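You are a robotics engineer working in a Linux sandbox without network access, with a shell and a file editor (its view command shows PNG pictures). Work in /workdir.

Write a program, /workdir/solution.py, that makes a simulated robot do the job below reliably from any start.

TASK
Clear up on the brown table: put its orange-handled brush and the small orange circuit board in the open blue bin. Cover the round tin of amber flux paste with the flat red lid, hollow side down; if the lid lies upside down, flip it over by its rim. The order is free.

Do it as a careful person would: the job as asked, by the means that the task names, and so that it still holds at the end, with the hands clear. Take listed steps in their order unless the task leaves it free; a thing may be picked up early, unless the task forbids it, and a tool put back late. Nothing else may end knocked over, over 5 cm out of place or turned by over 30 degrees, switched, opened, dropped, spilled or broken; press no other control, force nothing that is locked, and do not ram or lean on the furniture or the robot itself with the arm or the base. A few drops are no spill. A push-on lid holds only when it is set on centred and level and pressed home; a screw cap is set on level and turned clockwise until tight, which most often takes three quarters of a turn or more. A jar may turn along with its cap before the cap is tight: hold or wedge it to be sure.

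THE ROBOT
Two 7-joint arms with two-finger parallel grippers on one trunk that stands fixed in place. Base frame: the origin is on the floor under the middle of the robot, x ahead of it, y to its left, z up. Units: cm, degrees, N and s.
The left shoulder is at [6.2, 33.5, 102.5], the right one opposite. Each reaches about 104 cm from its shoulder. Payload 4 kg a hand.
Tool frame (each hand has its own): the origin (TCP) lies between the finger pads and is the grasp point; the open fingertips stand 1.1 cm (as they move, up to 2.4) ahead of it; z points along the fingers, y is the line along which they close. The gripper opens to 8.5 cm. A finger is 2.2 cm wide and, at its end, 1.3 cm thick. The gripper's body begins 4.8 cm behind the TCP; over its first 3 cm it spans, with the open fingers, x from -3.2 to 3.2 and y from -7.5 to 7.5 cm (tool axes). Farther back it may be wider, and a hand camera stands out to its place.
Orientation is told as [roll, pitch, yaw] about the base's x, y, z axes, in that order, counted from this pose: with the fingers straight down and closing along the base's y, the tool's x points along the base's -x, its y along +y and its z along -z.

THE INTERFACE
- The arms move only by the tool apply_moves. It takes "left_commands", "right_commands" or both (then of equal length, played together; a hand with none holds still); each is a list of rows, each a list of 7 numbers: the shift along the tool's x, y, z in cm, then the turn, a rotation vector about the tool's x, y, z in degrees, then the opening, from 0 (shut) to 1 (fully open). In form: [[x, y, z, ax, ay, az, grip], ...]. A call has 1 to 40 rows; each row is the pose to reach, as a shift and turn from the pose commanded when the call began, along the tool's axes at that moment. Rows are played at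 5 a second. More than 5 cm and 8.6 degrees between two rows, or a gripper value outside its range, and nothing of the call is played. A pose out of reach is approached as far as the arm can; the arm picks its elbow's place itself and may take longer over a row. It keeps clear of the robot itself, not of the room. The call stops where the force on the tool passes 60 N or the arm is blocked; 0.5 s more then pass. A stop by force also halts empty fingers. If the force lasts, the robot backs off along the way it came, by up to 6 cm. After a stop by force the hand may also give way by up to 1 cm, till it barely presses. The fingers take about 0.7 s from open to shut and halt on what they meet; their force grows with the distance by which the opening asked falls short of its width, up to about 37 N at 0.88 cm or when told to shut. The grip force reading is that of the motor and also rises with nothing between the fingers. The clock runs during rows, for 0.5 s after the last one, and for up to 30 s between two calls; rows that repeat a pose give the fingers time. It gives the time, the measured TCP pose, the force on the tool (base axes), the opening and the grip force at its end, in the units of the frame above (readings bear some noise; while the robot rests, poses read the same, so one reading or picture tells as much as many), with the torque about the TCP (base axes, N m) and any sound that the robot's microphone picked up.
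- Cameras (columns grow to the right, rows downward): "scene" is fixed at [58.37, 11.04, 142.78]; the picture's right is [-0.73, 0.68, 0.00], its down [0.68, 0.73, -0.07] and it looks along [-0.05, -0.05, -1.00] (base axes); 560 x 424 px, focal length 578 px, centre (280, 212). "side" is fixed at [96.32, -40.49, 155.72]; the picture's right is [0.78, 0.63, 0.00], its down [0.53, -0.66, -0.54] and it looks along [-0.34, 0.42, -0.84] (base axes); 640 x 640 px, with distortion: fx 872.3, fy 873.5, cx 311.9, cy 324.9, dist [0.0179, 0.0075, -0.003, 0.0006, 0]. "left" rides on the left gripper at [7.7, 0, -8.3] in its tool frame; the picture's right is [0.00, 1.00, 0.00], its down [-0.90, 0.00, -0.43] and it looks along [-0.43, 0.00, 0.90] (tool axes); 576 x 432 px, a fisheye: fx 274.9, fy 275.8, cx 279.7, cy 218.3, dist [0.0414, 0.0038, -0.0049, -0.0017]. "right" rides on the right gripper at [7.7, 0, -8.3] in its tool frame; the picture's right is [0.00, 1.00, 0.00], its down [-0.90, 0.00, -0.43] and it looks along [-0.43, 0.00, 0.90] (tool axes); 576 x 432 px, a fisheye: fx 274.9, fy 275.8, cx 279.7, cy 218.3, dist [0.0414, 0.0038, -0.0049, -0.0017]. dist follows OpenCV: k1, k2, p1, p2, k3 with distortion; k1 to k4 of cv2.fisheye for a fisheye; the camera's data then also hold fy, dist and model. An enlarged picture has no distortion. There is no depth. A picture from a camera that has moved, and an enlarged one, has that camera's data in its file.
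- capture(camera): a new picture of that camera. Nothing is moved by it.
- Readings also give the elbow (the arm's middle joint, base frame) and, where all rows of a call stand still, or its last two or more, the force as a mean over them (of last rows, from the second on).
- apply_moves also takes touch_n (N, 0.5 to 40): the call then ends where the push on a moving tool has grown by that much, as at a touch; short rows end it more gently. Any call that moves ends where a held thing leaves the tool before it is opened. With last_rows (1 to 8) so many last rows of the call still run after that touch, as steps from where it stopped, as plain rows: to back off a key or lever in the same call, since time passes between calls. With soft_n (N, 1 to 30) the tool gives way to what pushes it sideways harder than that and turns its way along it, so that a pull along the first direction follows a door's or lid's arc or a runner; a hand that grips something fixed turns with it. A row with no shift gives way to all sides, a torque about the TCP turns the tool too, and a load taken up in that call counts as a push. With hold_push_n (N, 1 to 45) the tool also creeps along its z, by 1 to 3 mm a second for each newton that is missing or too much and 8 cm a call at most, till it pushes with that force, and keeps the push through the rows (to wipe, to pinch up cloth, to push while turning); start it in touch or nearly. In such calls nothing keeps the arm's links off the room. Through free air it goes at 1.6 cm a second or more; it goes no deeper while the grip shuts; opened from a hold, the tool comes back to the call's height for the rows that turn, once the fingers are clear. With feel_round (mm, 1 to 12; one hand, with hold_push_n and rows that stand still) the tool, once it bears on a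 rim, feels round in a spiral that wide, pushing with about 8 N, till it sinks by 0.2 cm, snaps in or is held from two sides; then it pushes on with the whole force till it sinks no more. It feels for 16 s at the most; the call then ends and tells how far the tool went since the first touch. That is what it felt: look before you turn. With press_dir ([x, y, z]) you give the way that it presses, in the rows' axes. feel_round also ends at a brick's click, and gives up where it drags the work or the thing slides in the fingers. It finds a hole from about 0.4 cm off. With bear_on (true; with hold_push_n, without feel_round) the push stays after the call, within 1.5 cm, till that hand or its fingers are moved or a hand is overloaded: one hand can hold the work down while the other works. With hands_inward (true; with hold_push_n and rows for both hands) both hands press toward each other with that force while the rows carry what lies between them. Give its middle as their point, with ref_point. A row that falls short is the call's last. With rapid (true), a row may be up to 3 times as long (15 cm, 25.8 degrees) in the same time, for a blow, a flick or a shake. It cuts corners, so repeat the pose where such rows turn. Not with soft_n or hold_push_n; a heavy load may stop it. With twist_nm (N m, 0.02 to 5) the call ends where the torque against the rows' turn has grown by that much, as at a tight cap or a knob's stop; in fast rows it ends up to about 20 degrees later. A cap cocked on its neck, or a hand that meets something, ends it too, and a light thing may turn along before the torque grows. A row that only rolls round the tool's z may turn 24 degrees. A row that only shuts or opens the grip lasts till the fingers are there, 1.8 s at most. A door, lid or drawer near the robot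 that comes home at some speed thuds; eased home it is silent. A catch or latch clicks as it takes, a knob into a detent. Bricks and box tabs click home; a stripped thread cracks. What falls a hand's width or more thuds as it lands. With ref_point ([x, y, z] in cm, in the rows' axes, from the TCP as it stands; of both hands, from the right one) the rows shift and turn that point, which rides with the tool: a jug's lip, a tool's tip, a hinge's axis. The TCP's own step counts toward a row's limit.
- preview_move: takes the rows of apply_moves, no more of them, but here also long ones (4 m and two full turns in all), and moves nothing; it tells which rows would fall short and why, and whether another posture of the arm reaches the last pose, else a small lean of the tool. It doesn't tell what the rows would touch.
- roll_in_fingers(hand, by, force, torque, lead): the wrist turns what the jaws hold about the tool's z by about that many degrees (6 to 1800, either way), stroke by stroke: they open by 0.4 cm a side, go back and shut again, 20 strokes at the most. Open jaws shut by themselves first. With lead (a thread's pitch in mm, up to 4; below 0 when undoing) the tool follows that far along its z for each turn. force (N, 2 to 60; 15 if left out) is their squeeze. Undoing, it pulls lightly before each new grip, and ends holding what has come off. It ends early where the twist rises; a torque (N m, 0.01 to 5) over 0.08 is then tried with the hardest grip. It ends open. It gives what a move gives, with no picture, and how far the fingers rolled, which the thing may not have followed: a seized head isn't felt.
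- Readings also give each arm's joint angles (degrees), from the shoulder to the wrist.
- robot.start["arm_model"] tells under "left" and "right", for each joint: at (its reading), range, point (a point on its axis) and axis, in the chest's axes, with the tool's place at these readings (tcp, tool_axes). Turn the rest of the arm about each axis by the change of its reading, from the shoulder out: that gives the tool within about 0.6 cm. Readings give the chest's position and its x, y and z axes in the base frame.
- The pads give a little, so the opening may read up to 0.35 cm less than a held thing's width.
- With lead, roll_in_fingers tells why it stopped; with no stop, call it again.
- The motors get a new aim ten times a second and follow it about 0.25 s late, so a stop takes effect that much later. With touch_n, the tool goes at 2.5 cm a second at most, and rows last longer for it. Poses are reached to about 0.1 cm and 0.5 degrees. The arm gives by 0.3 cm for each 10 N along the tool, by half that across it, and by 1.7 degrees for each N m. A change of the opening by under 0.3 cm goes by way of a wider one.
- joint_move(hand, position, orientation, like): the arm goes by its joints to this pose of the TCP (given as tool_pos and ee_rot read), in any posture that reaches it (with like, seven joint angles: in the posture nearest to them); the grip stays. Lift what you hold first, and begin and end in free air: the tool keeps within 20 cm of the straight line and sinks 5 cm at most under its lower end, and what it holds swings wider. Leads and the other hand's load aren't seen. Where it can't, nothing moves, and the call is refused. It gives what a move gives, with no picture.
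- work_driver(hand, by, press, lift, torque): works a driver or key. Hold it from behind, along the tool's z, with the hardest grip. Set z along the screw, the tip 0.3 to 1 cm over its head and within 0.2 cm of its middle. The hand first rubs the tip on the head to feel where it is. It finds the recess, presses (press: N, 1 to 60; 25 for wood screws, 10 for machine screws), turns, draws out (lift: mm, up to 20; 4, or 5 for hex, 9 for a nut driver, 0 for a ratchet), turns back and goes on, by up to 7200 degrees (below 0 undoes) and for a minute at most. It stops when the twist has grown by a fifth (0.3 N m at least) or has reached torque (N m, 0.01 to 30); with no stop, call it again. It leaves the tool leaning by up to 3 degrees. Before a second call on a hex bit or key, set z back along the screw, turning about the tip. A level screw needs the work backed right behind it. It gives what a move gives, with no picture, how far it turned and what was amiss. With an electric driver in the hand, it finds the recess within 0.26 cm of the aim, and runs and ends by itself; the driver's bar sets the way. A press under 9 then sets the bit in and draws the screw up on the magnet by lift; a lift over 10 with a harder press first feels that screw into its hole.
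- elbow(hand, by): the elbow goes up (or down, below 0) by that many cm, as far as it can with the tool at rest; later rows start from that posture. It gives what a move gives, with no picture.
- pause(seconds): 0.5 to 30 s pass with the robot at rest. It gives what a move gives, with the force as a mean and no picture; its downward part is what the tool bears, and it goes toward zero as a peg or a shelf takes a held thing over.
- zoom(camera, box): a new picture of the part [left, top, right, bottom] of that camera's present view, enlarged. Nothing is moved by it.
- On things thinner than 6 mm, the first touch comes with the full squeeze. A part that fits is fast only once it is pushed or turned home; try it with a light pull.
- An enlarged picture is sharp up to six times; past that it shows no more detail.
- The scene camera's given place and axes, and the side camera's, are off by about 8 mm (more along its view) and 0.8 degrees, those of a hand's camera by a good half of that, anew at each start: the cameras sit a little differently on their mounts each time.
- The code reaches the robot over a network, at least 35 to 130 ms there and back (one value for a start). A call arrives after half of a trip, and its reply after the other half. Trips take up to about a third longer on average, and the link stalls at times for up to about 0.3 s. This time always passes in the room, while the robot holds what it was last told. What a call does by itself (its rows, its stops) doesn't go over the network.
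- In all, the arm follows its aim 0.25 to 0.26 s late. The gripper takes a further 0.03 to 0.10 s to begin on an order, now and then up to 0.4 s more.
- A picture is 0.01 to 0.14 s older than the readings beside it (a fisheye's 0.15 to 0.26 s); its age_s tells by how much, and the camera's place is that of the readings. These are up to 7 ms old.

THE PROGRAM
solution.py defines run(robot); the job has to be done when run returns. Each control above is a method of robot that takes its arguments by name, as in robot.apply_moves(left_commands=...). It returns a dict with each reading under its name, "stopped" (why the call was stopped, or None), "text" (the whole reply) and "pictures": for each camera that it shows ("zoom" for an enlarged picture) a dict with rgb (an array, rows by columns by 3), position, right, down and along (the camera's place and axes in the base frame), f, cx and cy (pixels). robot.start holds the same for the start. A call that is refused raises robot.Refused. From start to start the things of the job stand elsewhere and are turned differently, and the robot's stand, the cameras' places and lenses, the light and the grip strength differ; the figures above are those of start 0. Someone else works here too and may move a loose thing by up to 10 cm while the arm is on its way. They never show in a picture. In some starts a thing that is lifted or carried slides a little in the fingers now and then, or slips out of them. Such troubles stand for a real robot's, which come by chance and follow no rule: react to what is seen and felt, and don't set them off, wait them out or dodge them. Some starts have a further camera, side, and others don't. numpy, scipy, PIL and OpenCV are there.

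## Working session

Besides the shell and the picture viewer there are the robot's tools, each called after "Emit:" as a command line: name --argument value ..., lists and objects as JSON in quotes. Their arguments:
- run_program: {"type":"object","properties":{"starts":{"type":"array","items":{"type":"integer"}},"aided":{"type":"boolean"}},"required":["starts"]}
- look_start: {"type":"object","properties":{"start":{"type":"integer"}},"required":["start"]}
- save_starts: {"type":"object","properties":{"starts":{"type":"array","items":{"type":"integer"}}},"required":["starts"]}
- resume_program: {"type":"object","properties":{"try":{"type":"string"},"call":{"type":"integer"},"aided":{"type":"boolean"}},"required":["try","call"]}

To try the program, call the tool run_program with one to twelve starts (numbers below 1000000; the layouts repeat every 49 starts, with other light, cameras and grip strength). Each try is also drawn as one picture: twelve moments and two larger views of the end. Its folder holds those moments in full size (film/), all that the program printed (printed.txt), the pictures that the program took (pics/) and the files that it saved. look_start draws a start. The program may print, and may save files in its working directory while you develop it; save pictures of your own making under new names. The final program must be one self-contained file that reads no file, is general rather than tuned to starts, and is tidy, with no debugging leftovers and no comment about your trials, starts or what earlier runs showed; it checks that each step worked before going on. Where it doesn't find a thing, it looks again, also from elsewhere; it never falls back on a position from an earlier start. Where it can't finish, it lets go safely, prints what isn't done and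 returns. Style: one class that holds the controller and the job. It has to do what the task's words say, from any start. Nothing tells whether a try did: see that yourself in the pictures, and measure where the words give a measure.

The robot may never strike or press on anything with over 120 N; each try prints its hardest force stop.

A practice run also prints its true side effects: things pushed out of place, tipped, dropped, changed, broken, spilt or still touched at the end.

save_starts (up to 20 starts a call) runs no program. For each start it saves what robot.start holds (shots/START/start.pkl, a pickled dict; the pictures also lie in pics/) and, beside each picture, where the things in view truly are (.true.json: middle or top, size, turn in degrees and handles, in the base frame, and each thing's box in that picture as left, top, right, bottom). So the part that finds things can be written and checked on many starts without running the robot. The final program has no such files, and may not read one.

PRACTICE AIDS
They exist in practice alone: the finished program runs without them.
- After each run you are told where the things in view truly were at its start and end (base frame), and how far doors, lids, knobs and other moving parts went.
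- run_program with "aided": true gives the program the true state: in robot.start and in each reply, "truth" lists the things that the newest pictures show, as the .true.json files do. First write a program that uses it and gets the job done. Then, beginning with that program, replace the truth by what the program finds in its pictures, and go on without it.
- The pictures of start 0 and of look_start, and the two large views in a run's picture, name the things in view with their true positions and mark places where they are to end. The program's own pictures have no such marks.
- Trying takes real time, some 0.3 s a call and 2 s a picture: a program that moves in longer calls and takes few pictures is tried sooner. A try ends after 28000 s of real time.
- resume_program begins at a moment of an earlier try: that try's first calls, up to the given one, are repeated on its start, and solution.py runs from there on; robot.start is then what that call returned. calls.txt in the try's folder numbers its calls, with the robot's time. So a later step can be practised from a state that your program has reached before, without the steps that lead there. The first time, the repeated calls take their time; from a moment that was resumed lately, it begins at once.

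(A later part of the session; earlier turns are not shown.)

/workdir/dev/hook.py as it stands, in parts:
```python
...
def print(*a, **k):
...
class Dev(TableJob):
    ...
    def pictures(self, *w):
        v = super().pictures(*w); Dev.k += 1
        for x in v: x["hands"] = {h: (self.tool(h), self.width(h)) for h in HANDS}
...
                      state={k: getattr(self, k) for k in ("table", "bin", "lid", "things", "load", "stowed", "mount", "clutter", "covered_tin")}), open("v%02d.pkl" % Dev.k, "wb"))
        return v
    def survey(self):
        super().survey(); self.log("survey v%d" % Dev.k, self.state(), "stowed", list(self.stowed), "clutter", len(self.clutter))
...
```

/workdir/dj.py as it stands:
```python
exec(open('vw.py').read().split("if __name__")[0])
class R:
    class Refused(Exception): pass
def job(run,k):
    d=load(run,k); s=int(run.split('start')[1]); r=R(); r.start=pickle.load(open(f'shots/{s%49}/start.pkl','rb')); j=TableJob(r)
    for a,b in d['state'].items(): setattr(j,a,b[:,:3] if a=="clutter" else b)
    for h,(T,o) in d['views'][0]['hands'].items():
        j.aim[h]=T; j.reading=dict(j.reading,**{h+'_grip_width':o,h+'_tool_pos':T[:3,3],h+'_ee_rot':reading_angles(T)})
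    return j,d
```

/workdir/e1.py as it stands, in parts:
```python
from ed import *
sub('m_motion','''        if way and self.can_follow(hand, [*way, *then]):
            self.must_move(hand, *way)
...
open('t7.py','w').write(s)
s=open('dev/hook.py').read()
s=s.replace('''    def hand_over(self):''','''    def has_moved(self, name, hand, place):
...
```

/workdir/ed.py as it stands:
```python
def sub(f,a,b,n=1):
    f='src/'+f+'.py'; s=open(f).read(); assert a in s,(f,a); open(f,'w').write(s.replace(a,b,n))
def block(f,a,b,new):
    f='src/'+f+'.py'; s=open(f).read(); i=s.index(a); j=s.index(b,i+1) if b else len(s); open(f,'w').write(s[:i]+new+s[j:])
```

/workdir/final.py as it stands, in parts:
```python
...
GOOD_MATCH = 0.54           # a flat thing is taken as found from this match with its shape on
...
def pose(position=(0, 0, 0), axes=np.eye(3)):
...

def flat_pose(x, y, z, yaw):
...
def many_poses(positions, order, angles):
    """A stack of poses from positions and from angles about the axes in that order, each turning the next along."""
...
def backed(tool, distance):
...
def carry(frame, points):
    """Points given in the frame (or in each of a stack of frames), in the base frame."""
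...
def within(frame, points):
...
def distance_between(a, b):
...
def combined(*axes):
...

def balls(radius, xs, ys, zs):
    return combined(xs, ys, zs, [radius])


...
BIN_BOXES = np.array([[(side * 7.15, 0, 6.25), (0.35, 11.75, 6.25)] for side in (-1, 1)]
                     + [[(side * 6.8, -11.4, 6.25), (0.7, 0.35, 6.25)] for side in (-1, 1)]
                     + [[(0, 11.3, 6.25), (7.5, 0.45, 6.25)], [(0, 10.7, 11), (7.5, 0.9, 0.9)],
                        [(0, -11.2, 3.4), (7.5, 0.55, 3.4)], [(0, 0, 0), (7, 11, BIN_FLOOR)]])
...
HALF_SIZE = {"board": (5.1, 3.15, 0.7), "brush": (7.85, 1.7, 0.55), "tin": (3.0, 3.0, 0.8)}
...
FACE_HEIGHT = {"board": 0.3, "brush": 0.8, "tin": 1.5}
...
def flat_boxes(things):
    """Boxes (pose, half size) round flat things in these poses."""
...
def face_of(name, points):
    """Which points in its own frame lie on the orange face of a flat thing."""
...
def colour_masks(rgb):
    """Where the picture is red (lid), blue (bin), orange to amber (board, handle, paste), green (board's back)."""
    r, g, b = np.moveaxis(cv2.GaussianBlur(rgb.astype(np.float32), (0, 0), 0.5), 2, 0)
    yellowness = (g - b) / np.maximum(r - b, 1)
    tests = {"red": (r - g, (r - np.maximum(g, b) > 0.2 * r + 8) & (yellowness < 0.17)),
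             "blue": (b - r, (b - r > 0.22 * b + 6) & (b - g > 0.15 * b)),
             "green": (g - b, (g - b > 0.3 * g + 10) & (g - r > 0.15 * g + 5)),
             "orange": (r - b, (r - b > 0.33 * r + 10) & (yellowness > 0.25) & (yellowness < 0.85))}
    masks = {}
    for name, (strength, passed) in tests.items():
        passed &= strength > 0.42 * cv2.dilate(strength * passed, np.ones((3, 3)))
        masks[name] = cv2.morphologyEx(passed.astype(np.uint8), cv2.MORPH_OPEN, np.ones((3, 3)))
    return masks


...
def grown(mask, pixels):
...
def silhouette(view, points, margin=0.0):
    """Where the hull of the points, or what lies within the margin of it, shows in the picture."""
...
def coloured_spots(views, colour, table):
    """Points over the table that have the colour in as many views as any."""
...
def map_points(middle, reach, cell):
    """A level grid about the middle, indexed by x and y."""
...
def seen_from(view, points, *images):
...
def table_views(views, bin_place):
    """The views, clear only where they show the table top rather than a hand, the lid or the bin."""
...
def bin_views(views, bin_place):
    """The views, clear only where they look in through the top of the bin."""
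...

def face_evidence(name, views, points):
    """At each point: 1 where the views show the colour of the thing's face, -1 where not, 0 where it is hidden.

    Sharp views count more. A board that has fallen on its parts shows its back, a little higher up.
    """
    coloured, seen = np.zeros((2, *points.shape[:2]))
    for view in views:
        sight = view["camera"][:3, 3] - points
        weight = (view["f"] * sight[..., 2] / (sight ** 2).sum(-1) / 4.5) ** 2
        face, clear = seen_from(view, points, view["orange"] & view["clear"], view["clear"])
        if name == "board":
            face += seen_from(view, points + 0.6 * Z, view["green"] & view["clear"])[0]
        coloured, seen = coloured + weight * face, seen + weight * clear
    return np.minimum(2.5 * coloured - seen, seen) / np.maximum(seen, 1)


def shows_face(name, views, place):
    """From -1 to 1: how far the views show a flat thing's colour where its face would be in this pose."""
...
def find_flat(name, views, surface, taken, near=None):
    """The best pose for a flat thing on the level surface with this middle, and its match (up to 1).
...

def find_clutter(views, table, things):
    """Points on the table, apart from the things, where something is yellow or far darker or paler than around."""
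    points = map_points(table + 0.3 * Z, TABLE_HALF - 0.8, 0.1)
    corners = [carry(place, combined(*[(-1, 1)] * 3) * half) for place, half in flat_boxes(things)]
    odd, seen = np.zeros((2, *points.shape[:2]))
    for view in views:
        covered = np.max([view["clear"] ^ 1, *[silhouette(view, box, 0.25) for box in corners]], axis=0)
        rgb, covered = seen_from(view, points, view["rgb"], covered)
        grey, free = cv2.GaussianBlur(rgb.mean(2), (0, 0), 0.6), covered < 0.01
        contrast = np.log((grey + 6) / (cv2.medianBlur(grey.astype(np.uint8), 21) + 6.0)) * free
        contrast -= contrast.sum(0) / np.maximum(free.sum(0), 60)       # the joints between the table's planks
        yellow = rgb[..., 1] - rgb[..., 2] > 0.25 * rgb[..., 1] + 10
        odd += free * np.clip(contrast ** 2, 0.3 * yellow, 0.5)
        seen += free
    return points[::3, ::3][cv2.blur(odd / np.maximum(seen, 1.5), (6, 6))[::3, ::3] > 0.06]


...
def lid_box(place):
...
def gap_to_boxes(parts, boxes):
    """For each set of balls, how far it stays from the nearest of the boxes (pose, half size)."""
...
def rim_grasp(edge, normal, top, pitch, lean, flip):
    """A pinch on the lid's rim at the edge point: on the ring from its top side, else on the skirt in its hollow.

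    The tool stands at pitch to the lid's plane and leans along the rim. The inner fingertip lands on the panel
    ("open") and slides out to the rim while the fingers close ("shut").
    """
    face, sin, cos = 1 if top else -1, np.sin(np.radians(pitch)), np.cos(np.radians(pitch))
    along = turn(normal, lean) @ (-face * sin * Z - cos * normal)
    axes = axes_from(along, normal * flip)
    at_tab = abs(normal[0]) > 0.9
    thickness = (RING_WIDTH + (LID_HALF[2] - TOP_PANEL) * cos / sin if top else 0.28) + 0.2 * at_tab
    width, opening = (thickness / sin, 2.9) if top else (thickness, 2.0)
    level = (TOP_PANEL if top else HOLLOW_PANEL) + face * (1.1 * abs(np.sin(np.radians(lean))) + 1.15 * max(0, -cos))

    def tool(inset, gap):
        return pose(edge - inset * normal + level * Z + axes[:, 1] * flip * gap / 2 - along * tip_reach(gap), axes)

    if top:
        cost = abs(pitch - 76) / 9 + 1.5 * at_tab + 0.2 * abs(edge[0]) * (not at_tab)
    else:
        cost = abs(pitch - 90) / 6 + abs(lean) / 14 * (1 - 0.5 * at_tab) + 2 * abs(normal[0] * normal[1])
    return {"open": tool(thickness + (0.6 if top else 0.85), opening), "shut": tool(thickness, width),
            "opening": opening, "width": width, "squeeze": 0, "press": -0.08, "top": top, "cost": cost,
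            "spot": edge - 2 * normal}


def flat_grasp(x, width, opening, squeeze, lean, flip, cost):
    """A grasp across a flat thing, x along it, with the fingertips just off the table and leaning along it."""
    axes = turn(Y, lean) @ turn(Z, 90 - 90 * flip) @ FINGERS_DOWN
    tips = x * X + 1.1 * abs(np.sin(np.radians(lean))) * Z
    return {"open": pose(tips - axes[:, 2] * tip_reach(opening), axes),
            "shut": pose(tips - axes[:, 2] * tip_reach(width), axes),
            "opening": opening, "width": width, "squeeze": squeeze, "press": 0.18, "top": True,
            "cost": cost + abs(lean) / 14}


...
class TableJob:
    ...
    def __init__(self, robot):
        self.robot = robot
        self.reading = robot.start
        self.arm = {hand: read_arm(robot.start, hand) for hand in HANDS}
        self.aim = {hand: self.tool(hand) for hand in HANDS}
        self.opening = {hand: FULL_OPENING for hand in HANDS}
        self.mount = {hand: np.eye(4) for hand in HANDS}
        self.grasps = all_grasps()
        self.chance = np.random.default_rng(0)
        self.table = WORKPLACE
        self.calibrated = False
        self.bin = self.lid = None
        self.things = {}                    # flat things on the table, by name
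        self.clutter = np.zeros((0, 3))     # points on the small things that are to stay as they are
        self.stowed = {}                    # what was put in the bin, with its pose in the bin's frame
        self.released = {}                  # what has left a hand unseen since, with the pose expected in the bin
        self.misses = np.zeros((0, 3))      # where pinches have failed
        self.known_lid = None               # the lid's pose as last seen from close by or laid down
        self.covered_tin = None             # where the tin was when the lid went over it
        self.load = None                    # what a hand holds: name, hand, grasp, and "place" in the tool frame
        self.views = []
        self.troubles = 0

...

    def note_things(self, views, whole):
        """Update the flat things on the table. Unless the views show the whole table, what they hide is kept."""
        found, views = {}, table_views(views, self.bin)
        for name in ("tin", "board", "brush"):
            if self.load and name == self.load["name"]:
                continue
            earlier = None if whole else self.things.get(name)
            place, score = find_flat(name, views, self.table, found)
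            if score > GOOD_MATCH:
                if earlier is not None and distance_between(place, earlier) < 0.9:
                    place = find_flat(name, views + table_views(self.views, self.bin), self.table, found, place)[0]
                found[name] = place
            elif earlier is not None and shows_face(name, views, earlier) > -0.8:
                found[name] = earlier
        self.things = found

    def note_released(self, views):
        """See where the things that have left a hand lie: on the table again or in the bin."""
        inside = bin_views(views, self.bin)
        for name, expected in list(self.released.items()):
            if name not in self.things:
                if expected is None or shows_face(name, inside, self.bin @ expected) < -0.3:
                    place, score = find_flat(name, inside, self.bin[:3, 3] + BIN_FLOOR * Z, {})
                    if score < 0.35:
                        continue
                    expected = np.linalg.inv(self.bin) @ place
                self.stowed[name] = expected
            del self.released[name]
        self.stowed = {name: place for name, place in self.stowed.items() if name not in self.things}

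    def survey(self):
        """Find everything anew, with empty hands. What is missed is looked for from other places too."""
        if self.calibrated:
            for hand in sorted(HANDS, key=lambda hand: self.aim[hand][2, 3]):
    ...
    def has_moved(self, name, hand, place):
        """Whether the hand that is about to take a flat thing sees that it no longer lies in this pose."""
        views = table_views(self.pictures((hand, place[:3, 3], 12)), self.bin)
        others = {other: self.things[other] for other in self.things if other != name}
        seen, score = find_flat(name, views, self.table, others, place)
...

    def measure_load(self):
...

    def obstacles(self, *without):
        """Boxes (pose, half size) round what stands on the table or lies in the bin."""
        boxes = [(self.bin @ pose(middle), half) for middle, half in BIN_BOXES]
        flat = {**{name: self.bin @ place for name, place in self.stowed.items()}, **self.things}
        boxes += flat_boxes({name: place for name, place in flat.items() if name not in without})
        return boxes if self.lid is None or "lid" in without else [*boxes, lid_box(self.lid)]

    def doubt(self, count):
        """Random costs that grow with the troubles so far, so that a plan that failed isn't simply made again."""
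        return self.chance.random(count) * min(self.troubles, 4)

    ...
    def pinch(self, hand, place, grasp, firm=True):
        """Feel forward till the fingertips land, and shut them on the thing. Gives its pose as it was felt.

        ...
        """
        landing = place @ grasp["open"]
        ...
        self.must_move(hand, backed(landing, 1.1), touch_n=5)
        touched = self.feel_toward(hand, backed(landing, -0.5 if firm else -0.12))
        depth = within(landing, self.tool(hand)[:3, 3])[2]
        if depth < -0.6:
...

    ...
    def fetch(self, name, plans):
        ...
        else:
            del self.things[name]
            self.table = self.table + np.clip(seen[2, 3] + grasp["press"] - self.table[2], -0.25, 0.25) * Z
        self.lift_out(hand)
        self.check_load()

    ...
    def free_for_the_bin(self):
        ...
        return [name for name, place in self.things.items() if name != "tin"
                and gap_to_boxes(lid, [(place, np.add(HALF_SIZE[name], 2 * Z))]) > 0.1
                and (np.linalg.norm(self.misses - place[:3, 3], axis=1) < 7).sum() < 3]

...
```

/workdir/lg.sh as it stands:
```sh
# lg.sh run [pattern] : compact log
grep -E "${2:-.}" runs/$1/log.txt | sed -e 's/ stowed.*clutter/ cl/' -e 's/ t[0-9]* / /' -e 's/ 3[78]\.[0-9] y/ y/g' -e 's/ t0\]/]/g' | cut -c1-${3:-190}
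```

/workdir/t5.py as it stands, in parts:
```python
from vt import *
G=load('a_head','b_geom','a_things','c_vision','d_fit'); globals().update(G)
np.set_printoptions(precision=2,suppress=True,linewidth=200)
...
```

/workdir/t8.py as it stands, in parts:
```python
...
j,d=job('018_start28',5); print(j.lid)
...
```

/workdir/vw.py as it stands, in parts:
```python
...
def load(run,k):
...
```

View /workdir/v1.png

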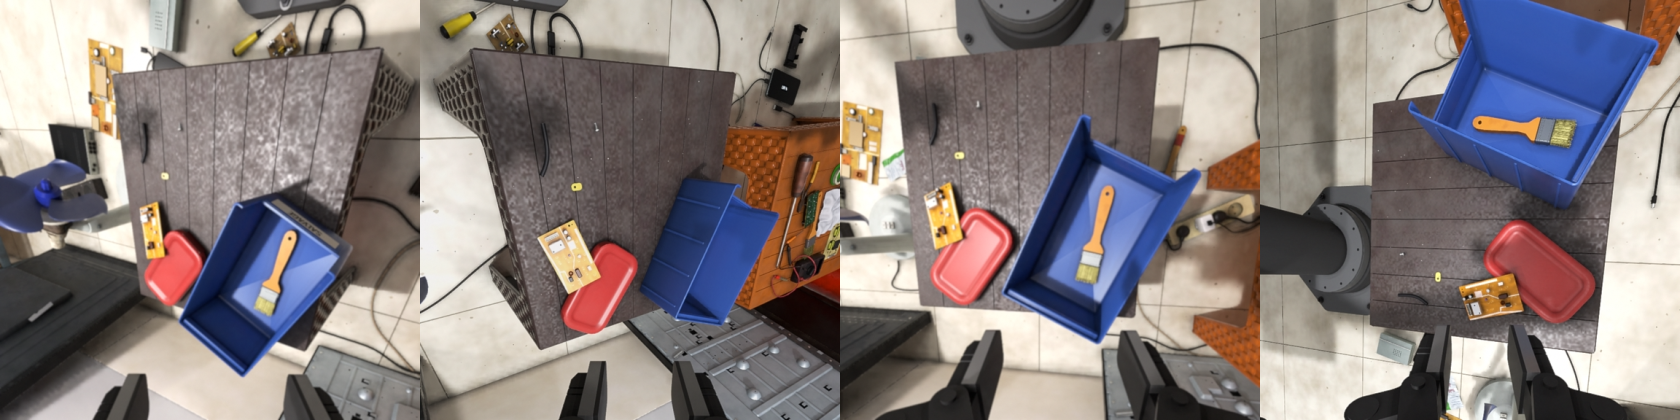

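```bash
cd /workdir && sh lg.sh 033_start196 . 200 | sed -n '/#126 fetch board/,$p' | head -12; python3 - <<'EOF'
from ed import *
sub('d_fit','''    masks = {}
    for name''','''    masks = {"glare": ((b > 100) & (r - b > 28) | (b > 185)) & ~tests["orange"][1]}
    for name''')
sub('d_fit','''    """Where the picture is red (lid), blue (bin), orange to amber (board, handle, paste), green (board's back)."""''','''    """Where the picture is red (lid), blue (bin), orange (board, handle, paste), green (board's back) or washed out."""''')
sub('d_fit','''view["orange"] & view["clear"], view["clear"])
        if name''','''view["orange"] & view["clear"], view["clear"] & ~view["glare"])
        if name''')
sub('d_fit','''def find_clutter(''','''def find_astray(name, views, table, taken, chance):
    """The best pose for a flat thing that may have fallen on or against anything, and its match (up to 1)."""
    views = [dict(view, clear=view["clear"] & ~box_shadows(view, taken)) for view in views]
    views = [dict(view, face=(view["orange"] | view["green"]) & view["clear"]) for view in views]
    spots = coloured_spots(views, "face", table)
    if not len(spots):
        return None, 0
    grid = map_points(FACE_HEIGHT[name] * Z, 9, 0.45)
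    face = face_of(name, grid)
    rim = grown(face, 2) > face
    points, signs = grid[face | rim], (face / face.sum() - rim / rim.sum())[face | rim] / 2
    end_for_end = flat_pose(2 * grid[face][:, 0].mean(), 0, 0, 180)
    poses = many_poses(chance.choice(spots, 1500), "ZYX", chance.uniform(-1, 1, (1500, 3)) * (180, 60, 50))
    for spread in np.geomspace(1.5, 0.08, 18):
        scores = face_evidence(name, views, carry(poses, points)) @ signs + 0.1 * (poses[:, 2, 2] - 1)
        best, steps = poses[np.argsort(-scores)[:16]], chance.normal(0, spread, (320, 6))
        nudged = np.repeat(best, 20, 0) @ many_poses(steps[:, :3], "ZYX", 10 * steps[:, 3:])
        poses = np.concatenate([best, best @ end_for_end, nudged])
    return best[0], scores.max()


def find_clutter(''')
sub('d_fit','''def face_evidence(''','''def box_shadows(view, things):
    """Where the flat things show in the picture."""
    corners = [carry(place, combined(*[(-1, 1)] * 3) * half) for place, half in flat_boxes(things)]
    return np.max([np.zeros_like(view["clear"]), *[silhouette(view, box, 0.25) for box in corners]], axis=0)


def face_evidence(''')
sub('d_fit','''    corners = [carry(place, combined(*[(-1, 1)] * 3) * half) for place, half in flat_boxes(things)]
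    odd, seen''','''    odd, seen''')
sub('d_fit','''        covered = np.max([view["clear"] ^ 1, *[silhouette(view, box, 0.25) for box in corners]], axis=0)
        rgb, covered = seen_from(view, points, view["rgb"], covered)
''','''        rgb, covered = seen_from(view, points, view["rgb"], (view["clear"] ^ 1) | box_shadows(view, things))
''')
block('m_motion','    def note_things(','    def survey(','''    def note_things(self, views, whole):
        """Update the flat things on the table. Unless the views show the whole table, what they hide is kept."""
        views = table_views(views, self.bin)
        found = {name: place for name, place in self.things.items()
                 if shows_face(name, views, place) > (0.1 if whole else -0.8) and not (whole and name in self.released)}
        for name in HALF_SIZE:
            if (self.load and name == self.load["name"]) or (name in self.released and not whole):
                continue
            others = without(found, name)
            place, score = find_flat(name, views, self.table, others)
            if score > GOOD_MATCH:
                if not whole and name in found and distance_between(place, found[name]) < 0.9:
                    place = find_flat(name, views + table_views(self.views, self.bin), self.table, others, place)[0]
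                found[name] = place
        self.things = found

    def note_released(self, views):
        """See where the things that have left a hand lie: in the bin, flat on the table, or astray on something."""
        for name, expected in list(self.released.items()):
            if name in self.things:
                del self.released[name]
            elif expected is not None and shows_face(name, bin_views(views, self.bin), self.bin @ expected) > -0.3:
                self.stowed[name] = self.released.pop(name)
            else:
                place, score = find_astray(name, views, self.table, self.flat_things(), self.chance)
                if score > 0.35 and np.all(np.abs(within(self.bin, place[:3, 3])) < (7, 11, 11)):
                    self.stowed[name] = np.linalg.inv(self.bin) @ place
                    del self.released[name]
                elif score > 0.35:
                    self.things[name] = place @ pose(0.5 * Z)       # so that the fingers clear what it lies on
        self.stowed = without(self.stowed, *self.things)

''')
sub('m_motion','''        others = {other: self.things[other] for other in self.things if other != name}
        seen, score = find_flat(name, views, self.table, others, place)
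        return (score > 0.3 and distance_between(seen, place) > 1) or shows_face(name, views, place) < -0.3
''','''        seen, score = find_flat(name, views, self.table, without(self.things, name), place)
        lies_elsewhere = name not in self.released and score > 0.3 and distance_between(seen, place) > 1
        return lies_elsewhere or shows_face(name, views, place) < -0.3
''')
sub('m_motion','''# what has left a hand unseen since, with the pose expected in the bin''','''# what has left a hand and is unseen or astray, with the pose expected in the bin''')
block('n_job','    def obstacles(self','    def doubt(','''    def flat_things(self):
        return {**{name: self.bin @ place for name, place in self.stowed.items()}, **self.things}

    def obstacles(self, *left_out):
        """Boxes (pose, half size) round what stands on the table or lies in the bin."""
        boxes = [(self.bin @ pose(middle), half) for middle, half in BIN_BOXES]
        boxes += flat_boxes(without(self.flat_things(), *left_out))
        return boxes if self.lid is None or "lid" in left_out else [*boxes, lid_box(self.lid)]

''')
sub('a_things','def balls(','''def without(things, *names):
    return {name: place for name, place in things.items() if name not in names}


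def balls(''')
sub('n_job','backed(landing, -0.5 if firm else -0.12)','backed(landing, -grasp["beyond"] if firm else -0.12)')
sub('a_things','"press": -0.08, "top": top,','"beyond": 0.5, "press": -0.08, "top": top,')
sub('a_things','"squeeze": squeeze, "press": 0.18,','"squeeze": squeeze, "beyond": 1.1, "press": 0.18,')
sub('n_job','''            self.table = self.table + np.clip(seen[2, 3] + grasp["press"] - self.table[2], -0.25, 0.25) * Z
''','''            if name not in self.released:
                self.table = self.table + np.clip(seen[2, 3] + grasp["press"] - self.table[2], -0.25, 0.25) * Z
''')
sub('n_job','''                and gap_to_boxes(lid, [(place, np.add(HALF_SIZE[name], 2 * Z))]) > 0.1
''','''                and (name in self.released or gap_to_boxes(lid, [(place, np.add(HALF_SIZE[name], 2 * Z))]) > 0.1)
''')
s=open('dev/hook.py').read().replace('"green", "clear")','"green", "glare", "clear")').replace('"covered_tin")}','"covered_tin", "released")}'); open('dev/hook.py','w').write(s)
EOF
cat > t22.py <<'EOF'
exec(open('dj.py').read())
import time
N={"board":"audio board","brush":"flat brush"}
for a in sys.argv[1:]:
    run,name,ks=a.split(':'); ks=list(map(int,ks.split(','))); j,d=job(run,ks[-1]); views=[v for k in ks for v in load(run,k)['views']]
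    for i in range(2):
        t0=time.time(); P,s=find_astray(name,views,j.table,without(j.flat_things(),name),j.chance); t=d['truth'][N[name]]
        print(a,P[:3,3],'yaw %.0f tilt %.0f score %.2f'%(np.degrees(np.arctan2(P[1,0],P[0,0])),np.degrees(np.arccos(P[2,2])),s),t['centre'],t['yaw'],t['tilt'],'%.1fs'%(time.time()-t0),'flat %.2f'%find_flat(name,table_views(views,j.bin),j.table,{})[1])
EOF
python3 t22.py 033_start210:board:20,21 033_start196:brush:16,17 031_start36:board:22,23 032_start85:board:27,28 029_start6:brush:22,23; python3 t21.py 033_start229 7,8
```

```text
#126 fetch board ['17.2 l T', '17.5 l T', '17.5 l T'] 
#132 glance v18 bi li bo 
   #133 stop: stopped in row 4 (left hand): the force on the tool changed by as much as was asked; the c 
#133   short 5.7 cm 0.3 deg [ 32.3  89.3  15.9  58.2 155.3 -16.6 175.2] [] 
Trying again: the left hand did not arrive (stopped in row 4 (left hand): the force on the tool changed by as much as was asked; the commanded pose now lies on the row's line, as far along as the tool
#146 survey v20 bi li bo cl 119 
#146 fetch board ['16.1 l T', '16.5 l T', '16.6 l T'] 
#152 glance v21 bi li bo 
#155 close v22 board False score 0.83 d 0.10 orange 0.46 (e0.05,0.05) (e0.15,0.05) 
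#155 pinch left tool [70.9 6.3 39.8 y-7 t161] in thing [-0.92  0.    2.05] [-0.33  0.   -0.95]  
#157   feel True short [-0.15 -0.02  0.48] 
#159   felt [ 0.06 -0.01 -0.17] w 6.26 
033_start210:board:20,21 [59.71 -8.91 39.51] yaw 18 tilt 14 score 0.84 [59.6, -9.3, 40.3] -71.0 17 3.2s flat 0.61
033_start210:board:20,21 [59.87 -9.08 38.95] yaw 16 tilt 15 score 0.85 [59.6, -9.3, 40.3] -71.0 17 1.5s flat 0.61
033_start196:brush:16,17 [63.9  22.54 38.4 ] yaw 6 tilt 12 score 0.91 [63.6, 22.4, 38.9] 7.0 0 0.5s flat 0.51
033_start196:brush:16,17 [63.89 22.56 38.37] yaw 7 tilt 9 score 0.92 [63.6, 22.4, 38.9] 7.0 0 0.4s flat 0.51
031_start36:board:22,23 [50.47  3.26 38.14] yaw -58 tilt 3 score 0.84 [50.5, 3.1, 38.4] -148.0 175 2.6s flat 0.92
031_start36:board:22,23 [50.45  3.26 38.03] yaw 122 tilt 4 score 0.85 [50.5, 3.1, 38.4] -148.0 175 2.0s flat 0.92
032_start85:board:27,28 [69.38 20.3  36.96] yaw -26 tilt 58 score 0.52 [70.3, 18.5, 40.2] 58.0 0 2.0s flat 0.26
032_start85:board:27,28 [68.55 20.64 38.18] yaw 155 tilt 62 score 0.52 [70.3, 18.5, 40.2] 58.0 0 2.6s flat 0.26
029_start6:brush:22,23 [52.78 -4.34 33.08] yaw 175 tilt 80 score 0.51 [54.9, 2.2, 38.5] 137.0 0 0.6s flat 0.46
029_start6:brush:22,23 [58.33  3.62 34.51] yaw 0 tilt 47 score 0.42 [54.9, 2.2, 38.5] 137.0 0 0.4s flat 0.46
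7,8 [69.15 -6.6 ] 0.90 at truth 1.00
    [214. 142.  69.]    [192. 127.  57.]    [237. 209. 184.]Traceback (most recent call last):
  File "<stdin>", line 101, in <module>
  File "/workdir/ed.py", line 2, in sub
    f='src/'+f+'.py'; s=open(f).read(); assert a in s,(f,a); open(f,'w').write(s.replace(a,b,n))
                                               ^^^^^^
AssertionError: ('src/a_things.py', '"press": -0.08, "top": top,')
```

```bash
cd /workdir && wc -l src/*.py && cat mk3.sh && cat ed.py && cat dev/hook.py
```

```text
   37 src/a_head.py
  114 src/a_things.py
  185 src/b_geom.py
   45 src/c_vision.py
  341 src/d_fit.py
   84 src/e_plan.py
  341 src/m_motion.py
  504 src/n_job.py
 1651 total
cd /workdir; cat src/a_head.py src/b_geom.py src/a_things.py src/c_vision.py src/d_fit.py src/e_plan.py src/m_motion.py src/n_job.py > final.py
if [ "$1" = dev ]; then cat final.py dev/hook.py > solution.py; fi
if [ "$1" = final ]; then cp final.py solution.py; fi
def sub(f,a,b,n=1):
    f='src/'+f+'.py'; s=open(f).read(); assert a in s,(f,a); open(f,'w').write(s.replace(a,b,n))
def block(f,a,b,new):
    f='src/'+f+'.py'; s=open(f).read(); i=s.index(a); j=s.index(b,i+1) if b else len(s); open(f,'w').write(s[:i]+new+s[j:])


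# ---- dev hook
import pickle as _pk, traceback as _tb, time as _tm
np.set_printoptions(precision=2, suppress=True, linewidth=200)
_N = {"lid": "lid", "bin": "parts bin", "board": "audio board", "brush": "flat brush", "tin": "tin of flux paste"}
def _d(P):
    if P is None: return "None"
    return "[%.1f %.1f %.1f y%.0f t%.0f]" % (*P[:3, 3], np.degrees(np.arctan2(P[1, 0], P[0, 0])), np.degrees(np.arccos(np.clip(P[2, 2], -1, 1))))
_log = open('log.txt', 'w')
_print = print
def print(*a, **k):
    _print(*a, [l.strip().split(', in ')[-1] for l in _tb.format_exc().split('\n') if 'File' in l][1:] if str(a[0]).startswith('Trying') else '', file=_log, flush=True)
    if str(a[0]).startswith(('Trying', 'Not done', 'The job')): _print(str(a[0])[:20], *[str(x)[:60] for x in a[1:]])
class _Spy:
    def __init__(self, robot): self._r = robot; self.truth = {}; self.n = 0; self.why = []; self.t = 0; self.note(robot.start)
    def note(self, r):
        for t in r.get("truth") or []: self.truth[t["name"]] = t
        self.t = r.get("t", self.t)
    def __getattr__(self, k):
        v = getattr(self._r, k)
        if k in ("start", "Refused") or not callable(v): return v
        def f(**kw):
            self.n += 1
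            try: r = v(**kw)
            except self._r.Refused as e:
                self.why.append(k + " " + str(e)[:60]); raise
            self.note(r)
            if k == "preview_move" and "fall short" in r["text"]: self.why.append(r["text"][:260])
            if r.get("stopped") and not (kw.get("touch_n") == 2): print("   #%d stop: %s" % (self.n, r["stopped"][:90]))
            if r.get("sound") or "sound" in r["text"] and "no sound" not in r["text"]:
                print("   #%d snd:" % self.n, [l for l in r["text"].split("\n") if "sound" in l][:1])
            return r
        return f
class Dev(TableJob):
    k = 0
    def log(self, *a): print("#%d t%.0f" % (self.robot.n, self.robot.t), *a, flush=True)
    def err(self, n, P):
        t = self.robot.truth.get(_N[n])
        if t is None or P is None: return ""
        e = P[:3, 3] - t["centre"]
        return "(e%.2f,%.2f" % (e[0], e[1]) + (",%.2f t%.0f" % (e[2], t["tilt"]) if n == "lid" else "") + ")"
    last = {}
    def state(self):
        o = []
        for n, P in [("bin", self.bin), ("lid", self.lid), *self.things.items()]:
            if P is None: continue
            q = self.last.get(n); e = self.err(n, P); t = self.robot.truth.get(_N[n])
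            big = t is not None and np.abs(P[:3, 3] - t["centre"])[:2].max() > 0.35
            if q is None or distance_between(q, P) > 0.5 or big: o.append("%s%s%s" % (n, _d(P), e)); self.last[n] = P
            else: o.append(n[:2])
        return " ".join(o)
    def pictures(self, *w):
        v = super().pictures(*w); Dev.k += 1
        for x in v: x["hands"] = {h: (self.tool(h), self.width(h)) for h in HANDS}
        _pk.dump(dict(views=[{k: x[k] for k in x if k not in ("red", "blue", "orange", "green", "clear")} for x in v], truth=dict(self.robot.truth), n=self.robot.n,
                      state={k: getattr(self, k) for k in ("table", "bin", "lid", "things", "load", "stowed", "mount", "clutter", "covered_tin")}), open("v%02d.pkl" % Dev.k, "wb"))
        return v
    def survey(self):
        super().survey(); self.log("survey v%d" % Dev.k, self.state(), "stowed", list(self.stowed), "clutter", len(self.clutter))
    def glance(self, *a, **k):
        v = super().glance(*a, **k); self.log("glance v%d" % Dev.k, self.state()); return v
    def fetch(self, name, plans):
        self.log("fetch", name, ["%.1f %s %s" % (p[0], p[1][0], "T" if p[2]["top"] else "H") for p in plans[:3]])
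        super().fetch(name, plans)
    def pinch(self, hand, place, grasp, firm=True):
        self.log("pinch", hand, "tool", _d(place @ grasp["open"]), "in thing", grasp["shut"][:3, 3], grasp["shut"][:3, 2], "" if firm else "LOOSE")
        r = super().pinch(hand, place, grasp, firm); self.log("  felt", r[:3, 3] - place[:3, 3], "w %.2f" % self.width(hand)); return r
    def measure_load(self):
        old = self.load["place"]; r = super().measure_load(); P = self.tool(self.load["hand"]) @ self.load["place"]
        self.log("load v%d %s moved %.2f cm %.1f deg" % (Dev.k, r, distance_between(old, self.load["place"]), angle_between(old, self.load["place"])), _d(P), self.err("lid", P), "w %.2f" % self.width(self.load["hand"])); return r
    def lower(self, place, leeway):
        self.log("lower", self.load["name"], _d(place), "tool", _d(place @ np.linalg.inv(self.load["place"])))
        super().lower(place, leeway)
    def travel(self, hand, goal, then=()):
        self.robot.why = []; r = super().travel(hand, goal, then)
        if not r: self.log("  no travel", hand, _d(goal), [round(float(reach_room(self.arm[hand], x)), 1) for x in (goal, *then)], sorted(set(self.robot.why)))
        return r
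    def must_move(self, hand, *w, **k):
        try: super().must_move(hand, *w, **k)
        except RuntimeError:
            self.log("  short %.1f cm %.1f deg" % (distance_between(w[-1], self.tool(hand)), angle_between(w[-1], self.tool(hand))), self.joints(hand), [l[:200] for l in self.reading["text"].split("\n") if "short" in l or "reach" in l]); raise
    def feel_toward(self, hand, goal):
        r = super().feel_toward(hand, goal); self.log("  feel", r, "short", self.tool(hand)[:3, 3] - goal[:3, 3]); return r
    def has_moved(self, name, hand, place):
        keep = []; pics = self.pictures
        self.pictures = lambda *w: keep.append(pics(*w)) or keep[-1]
        r = super().has_moved(name, hand, place); del self.pictures
        views = table_views(keep[0], self.bin); seen, score = find_flat(name, views, self.table, {o: self.things[o] for o in self.things if o != name}, place)
        self.log("close v%d" % Dev.k, name, r, "score %.2f d %.2f orange %.2f" % (score, distance_between(seen, place), shows_face(name, views, place)), self.err(name, place), self.err(name, seen)); return r
    def drags(self, name):
        r = super().drags(name); self.log("drag", name, ["%.1f %s %s to %s" % (p[0], p[1][0], _d(p[2]), (p[3] - p[2])[:2, 3]) for p in r[:2]]); return r
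    def play(self, hand, tools, openings=None, **o):
        r = super().play(hand, tools, openings, **o)
        if "hold_push_n" in o: self.log("  dragged", r, self.tool(hand)[:3, 3] - tools[-1][:3, 3], self.reading[hand + "_force"])
        return r
    def hand_over(self):
        self.log("hand_over"); super().hand_over()
def run(robot):
    t0 = _tm.process_time(); j = Dev(_Spy(robot)); j.work(); j.log("end cpu %.0f" % (_tm.process_time() - t0))
```

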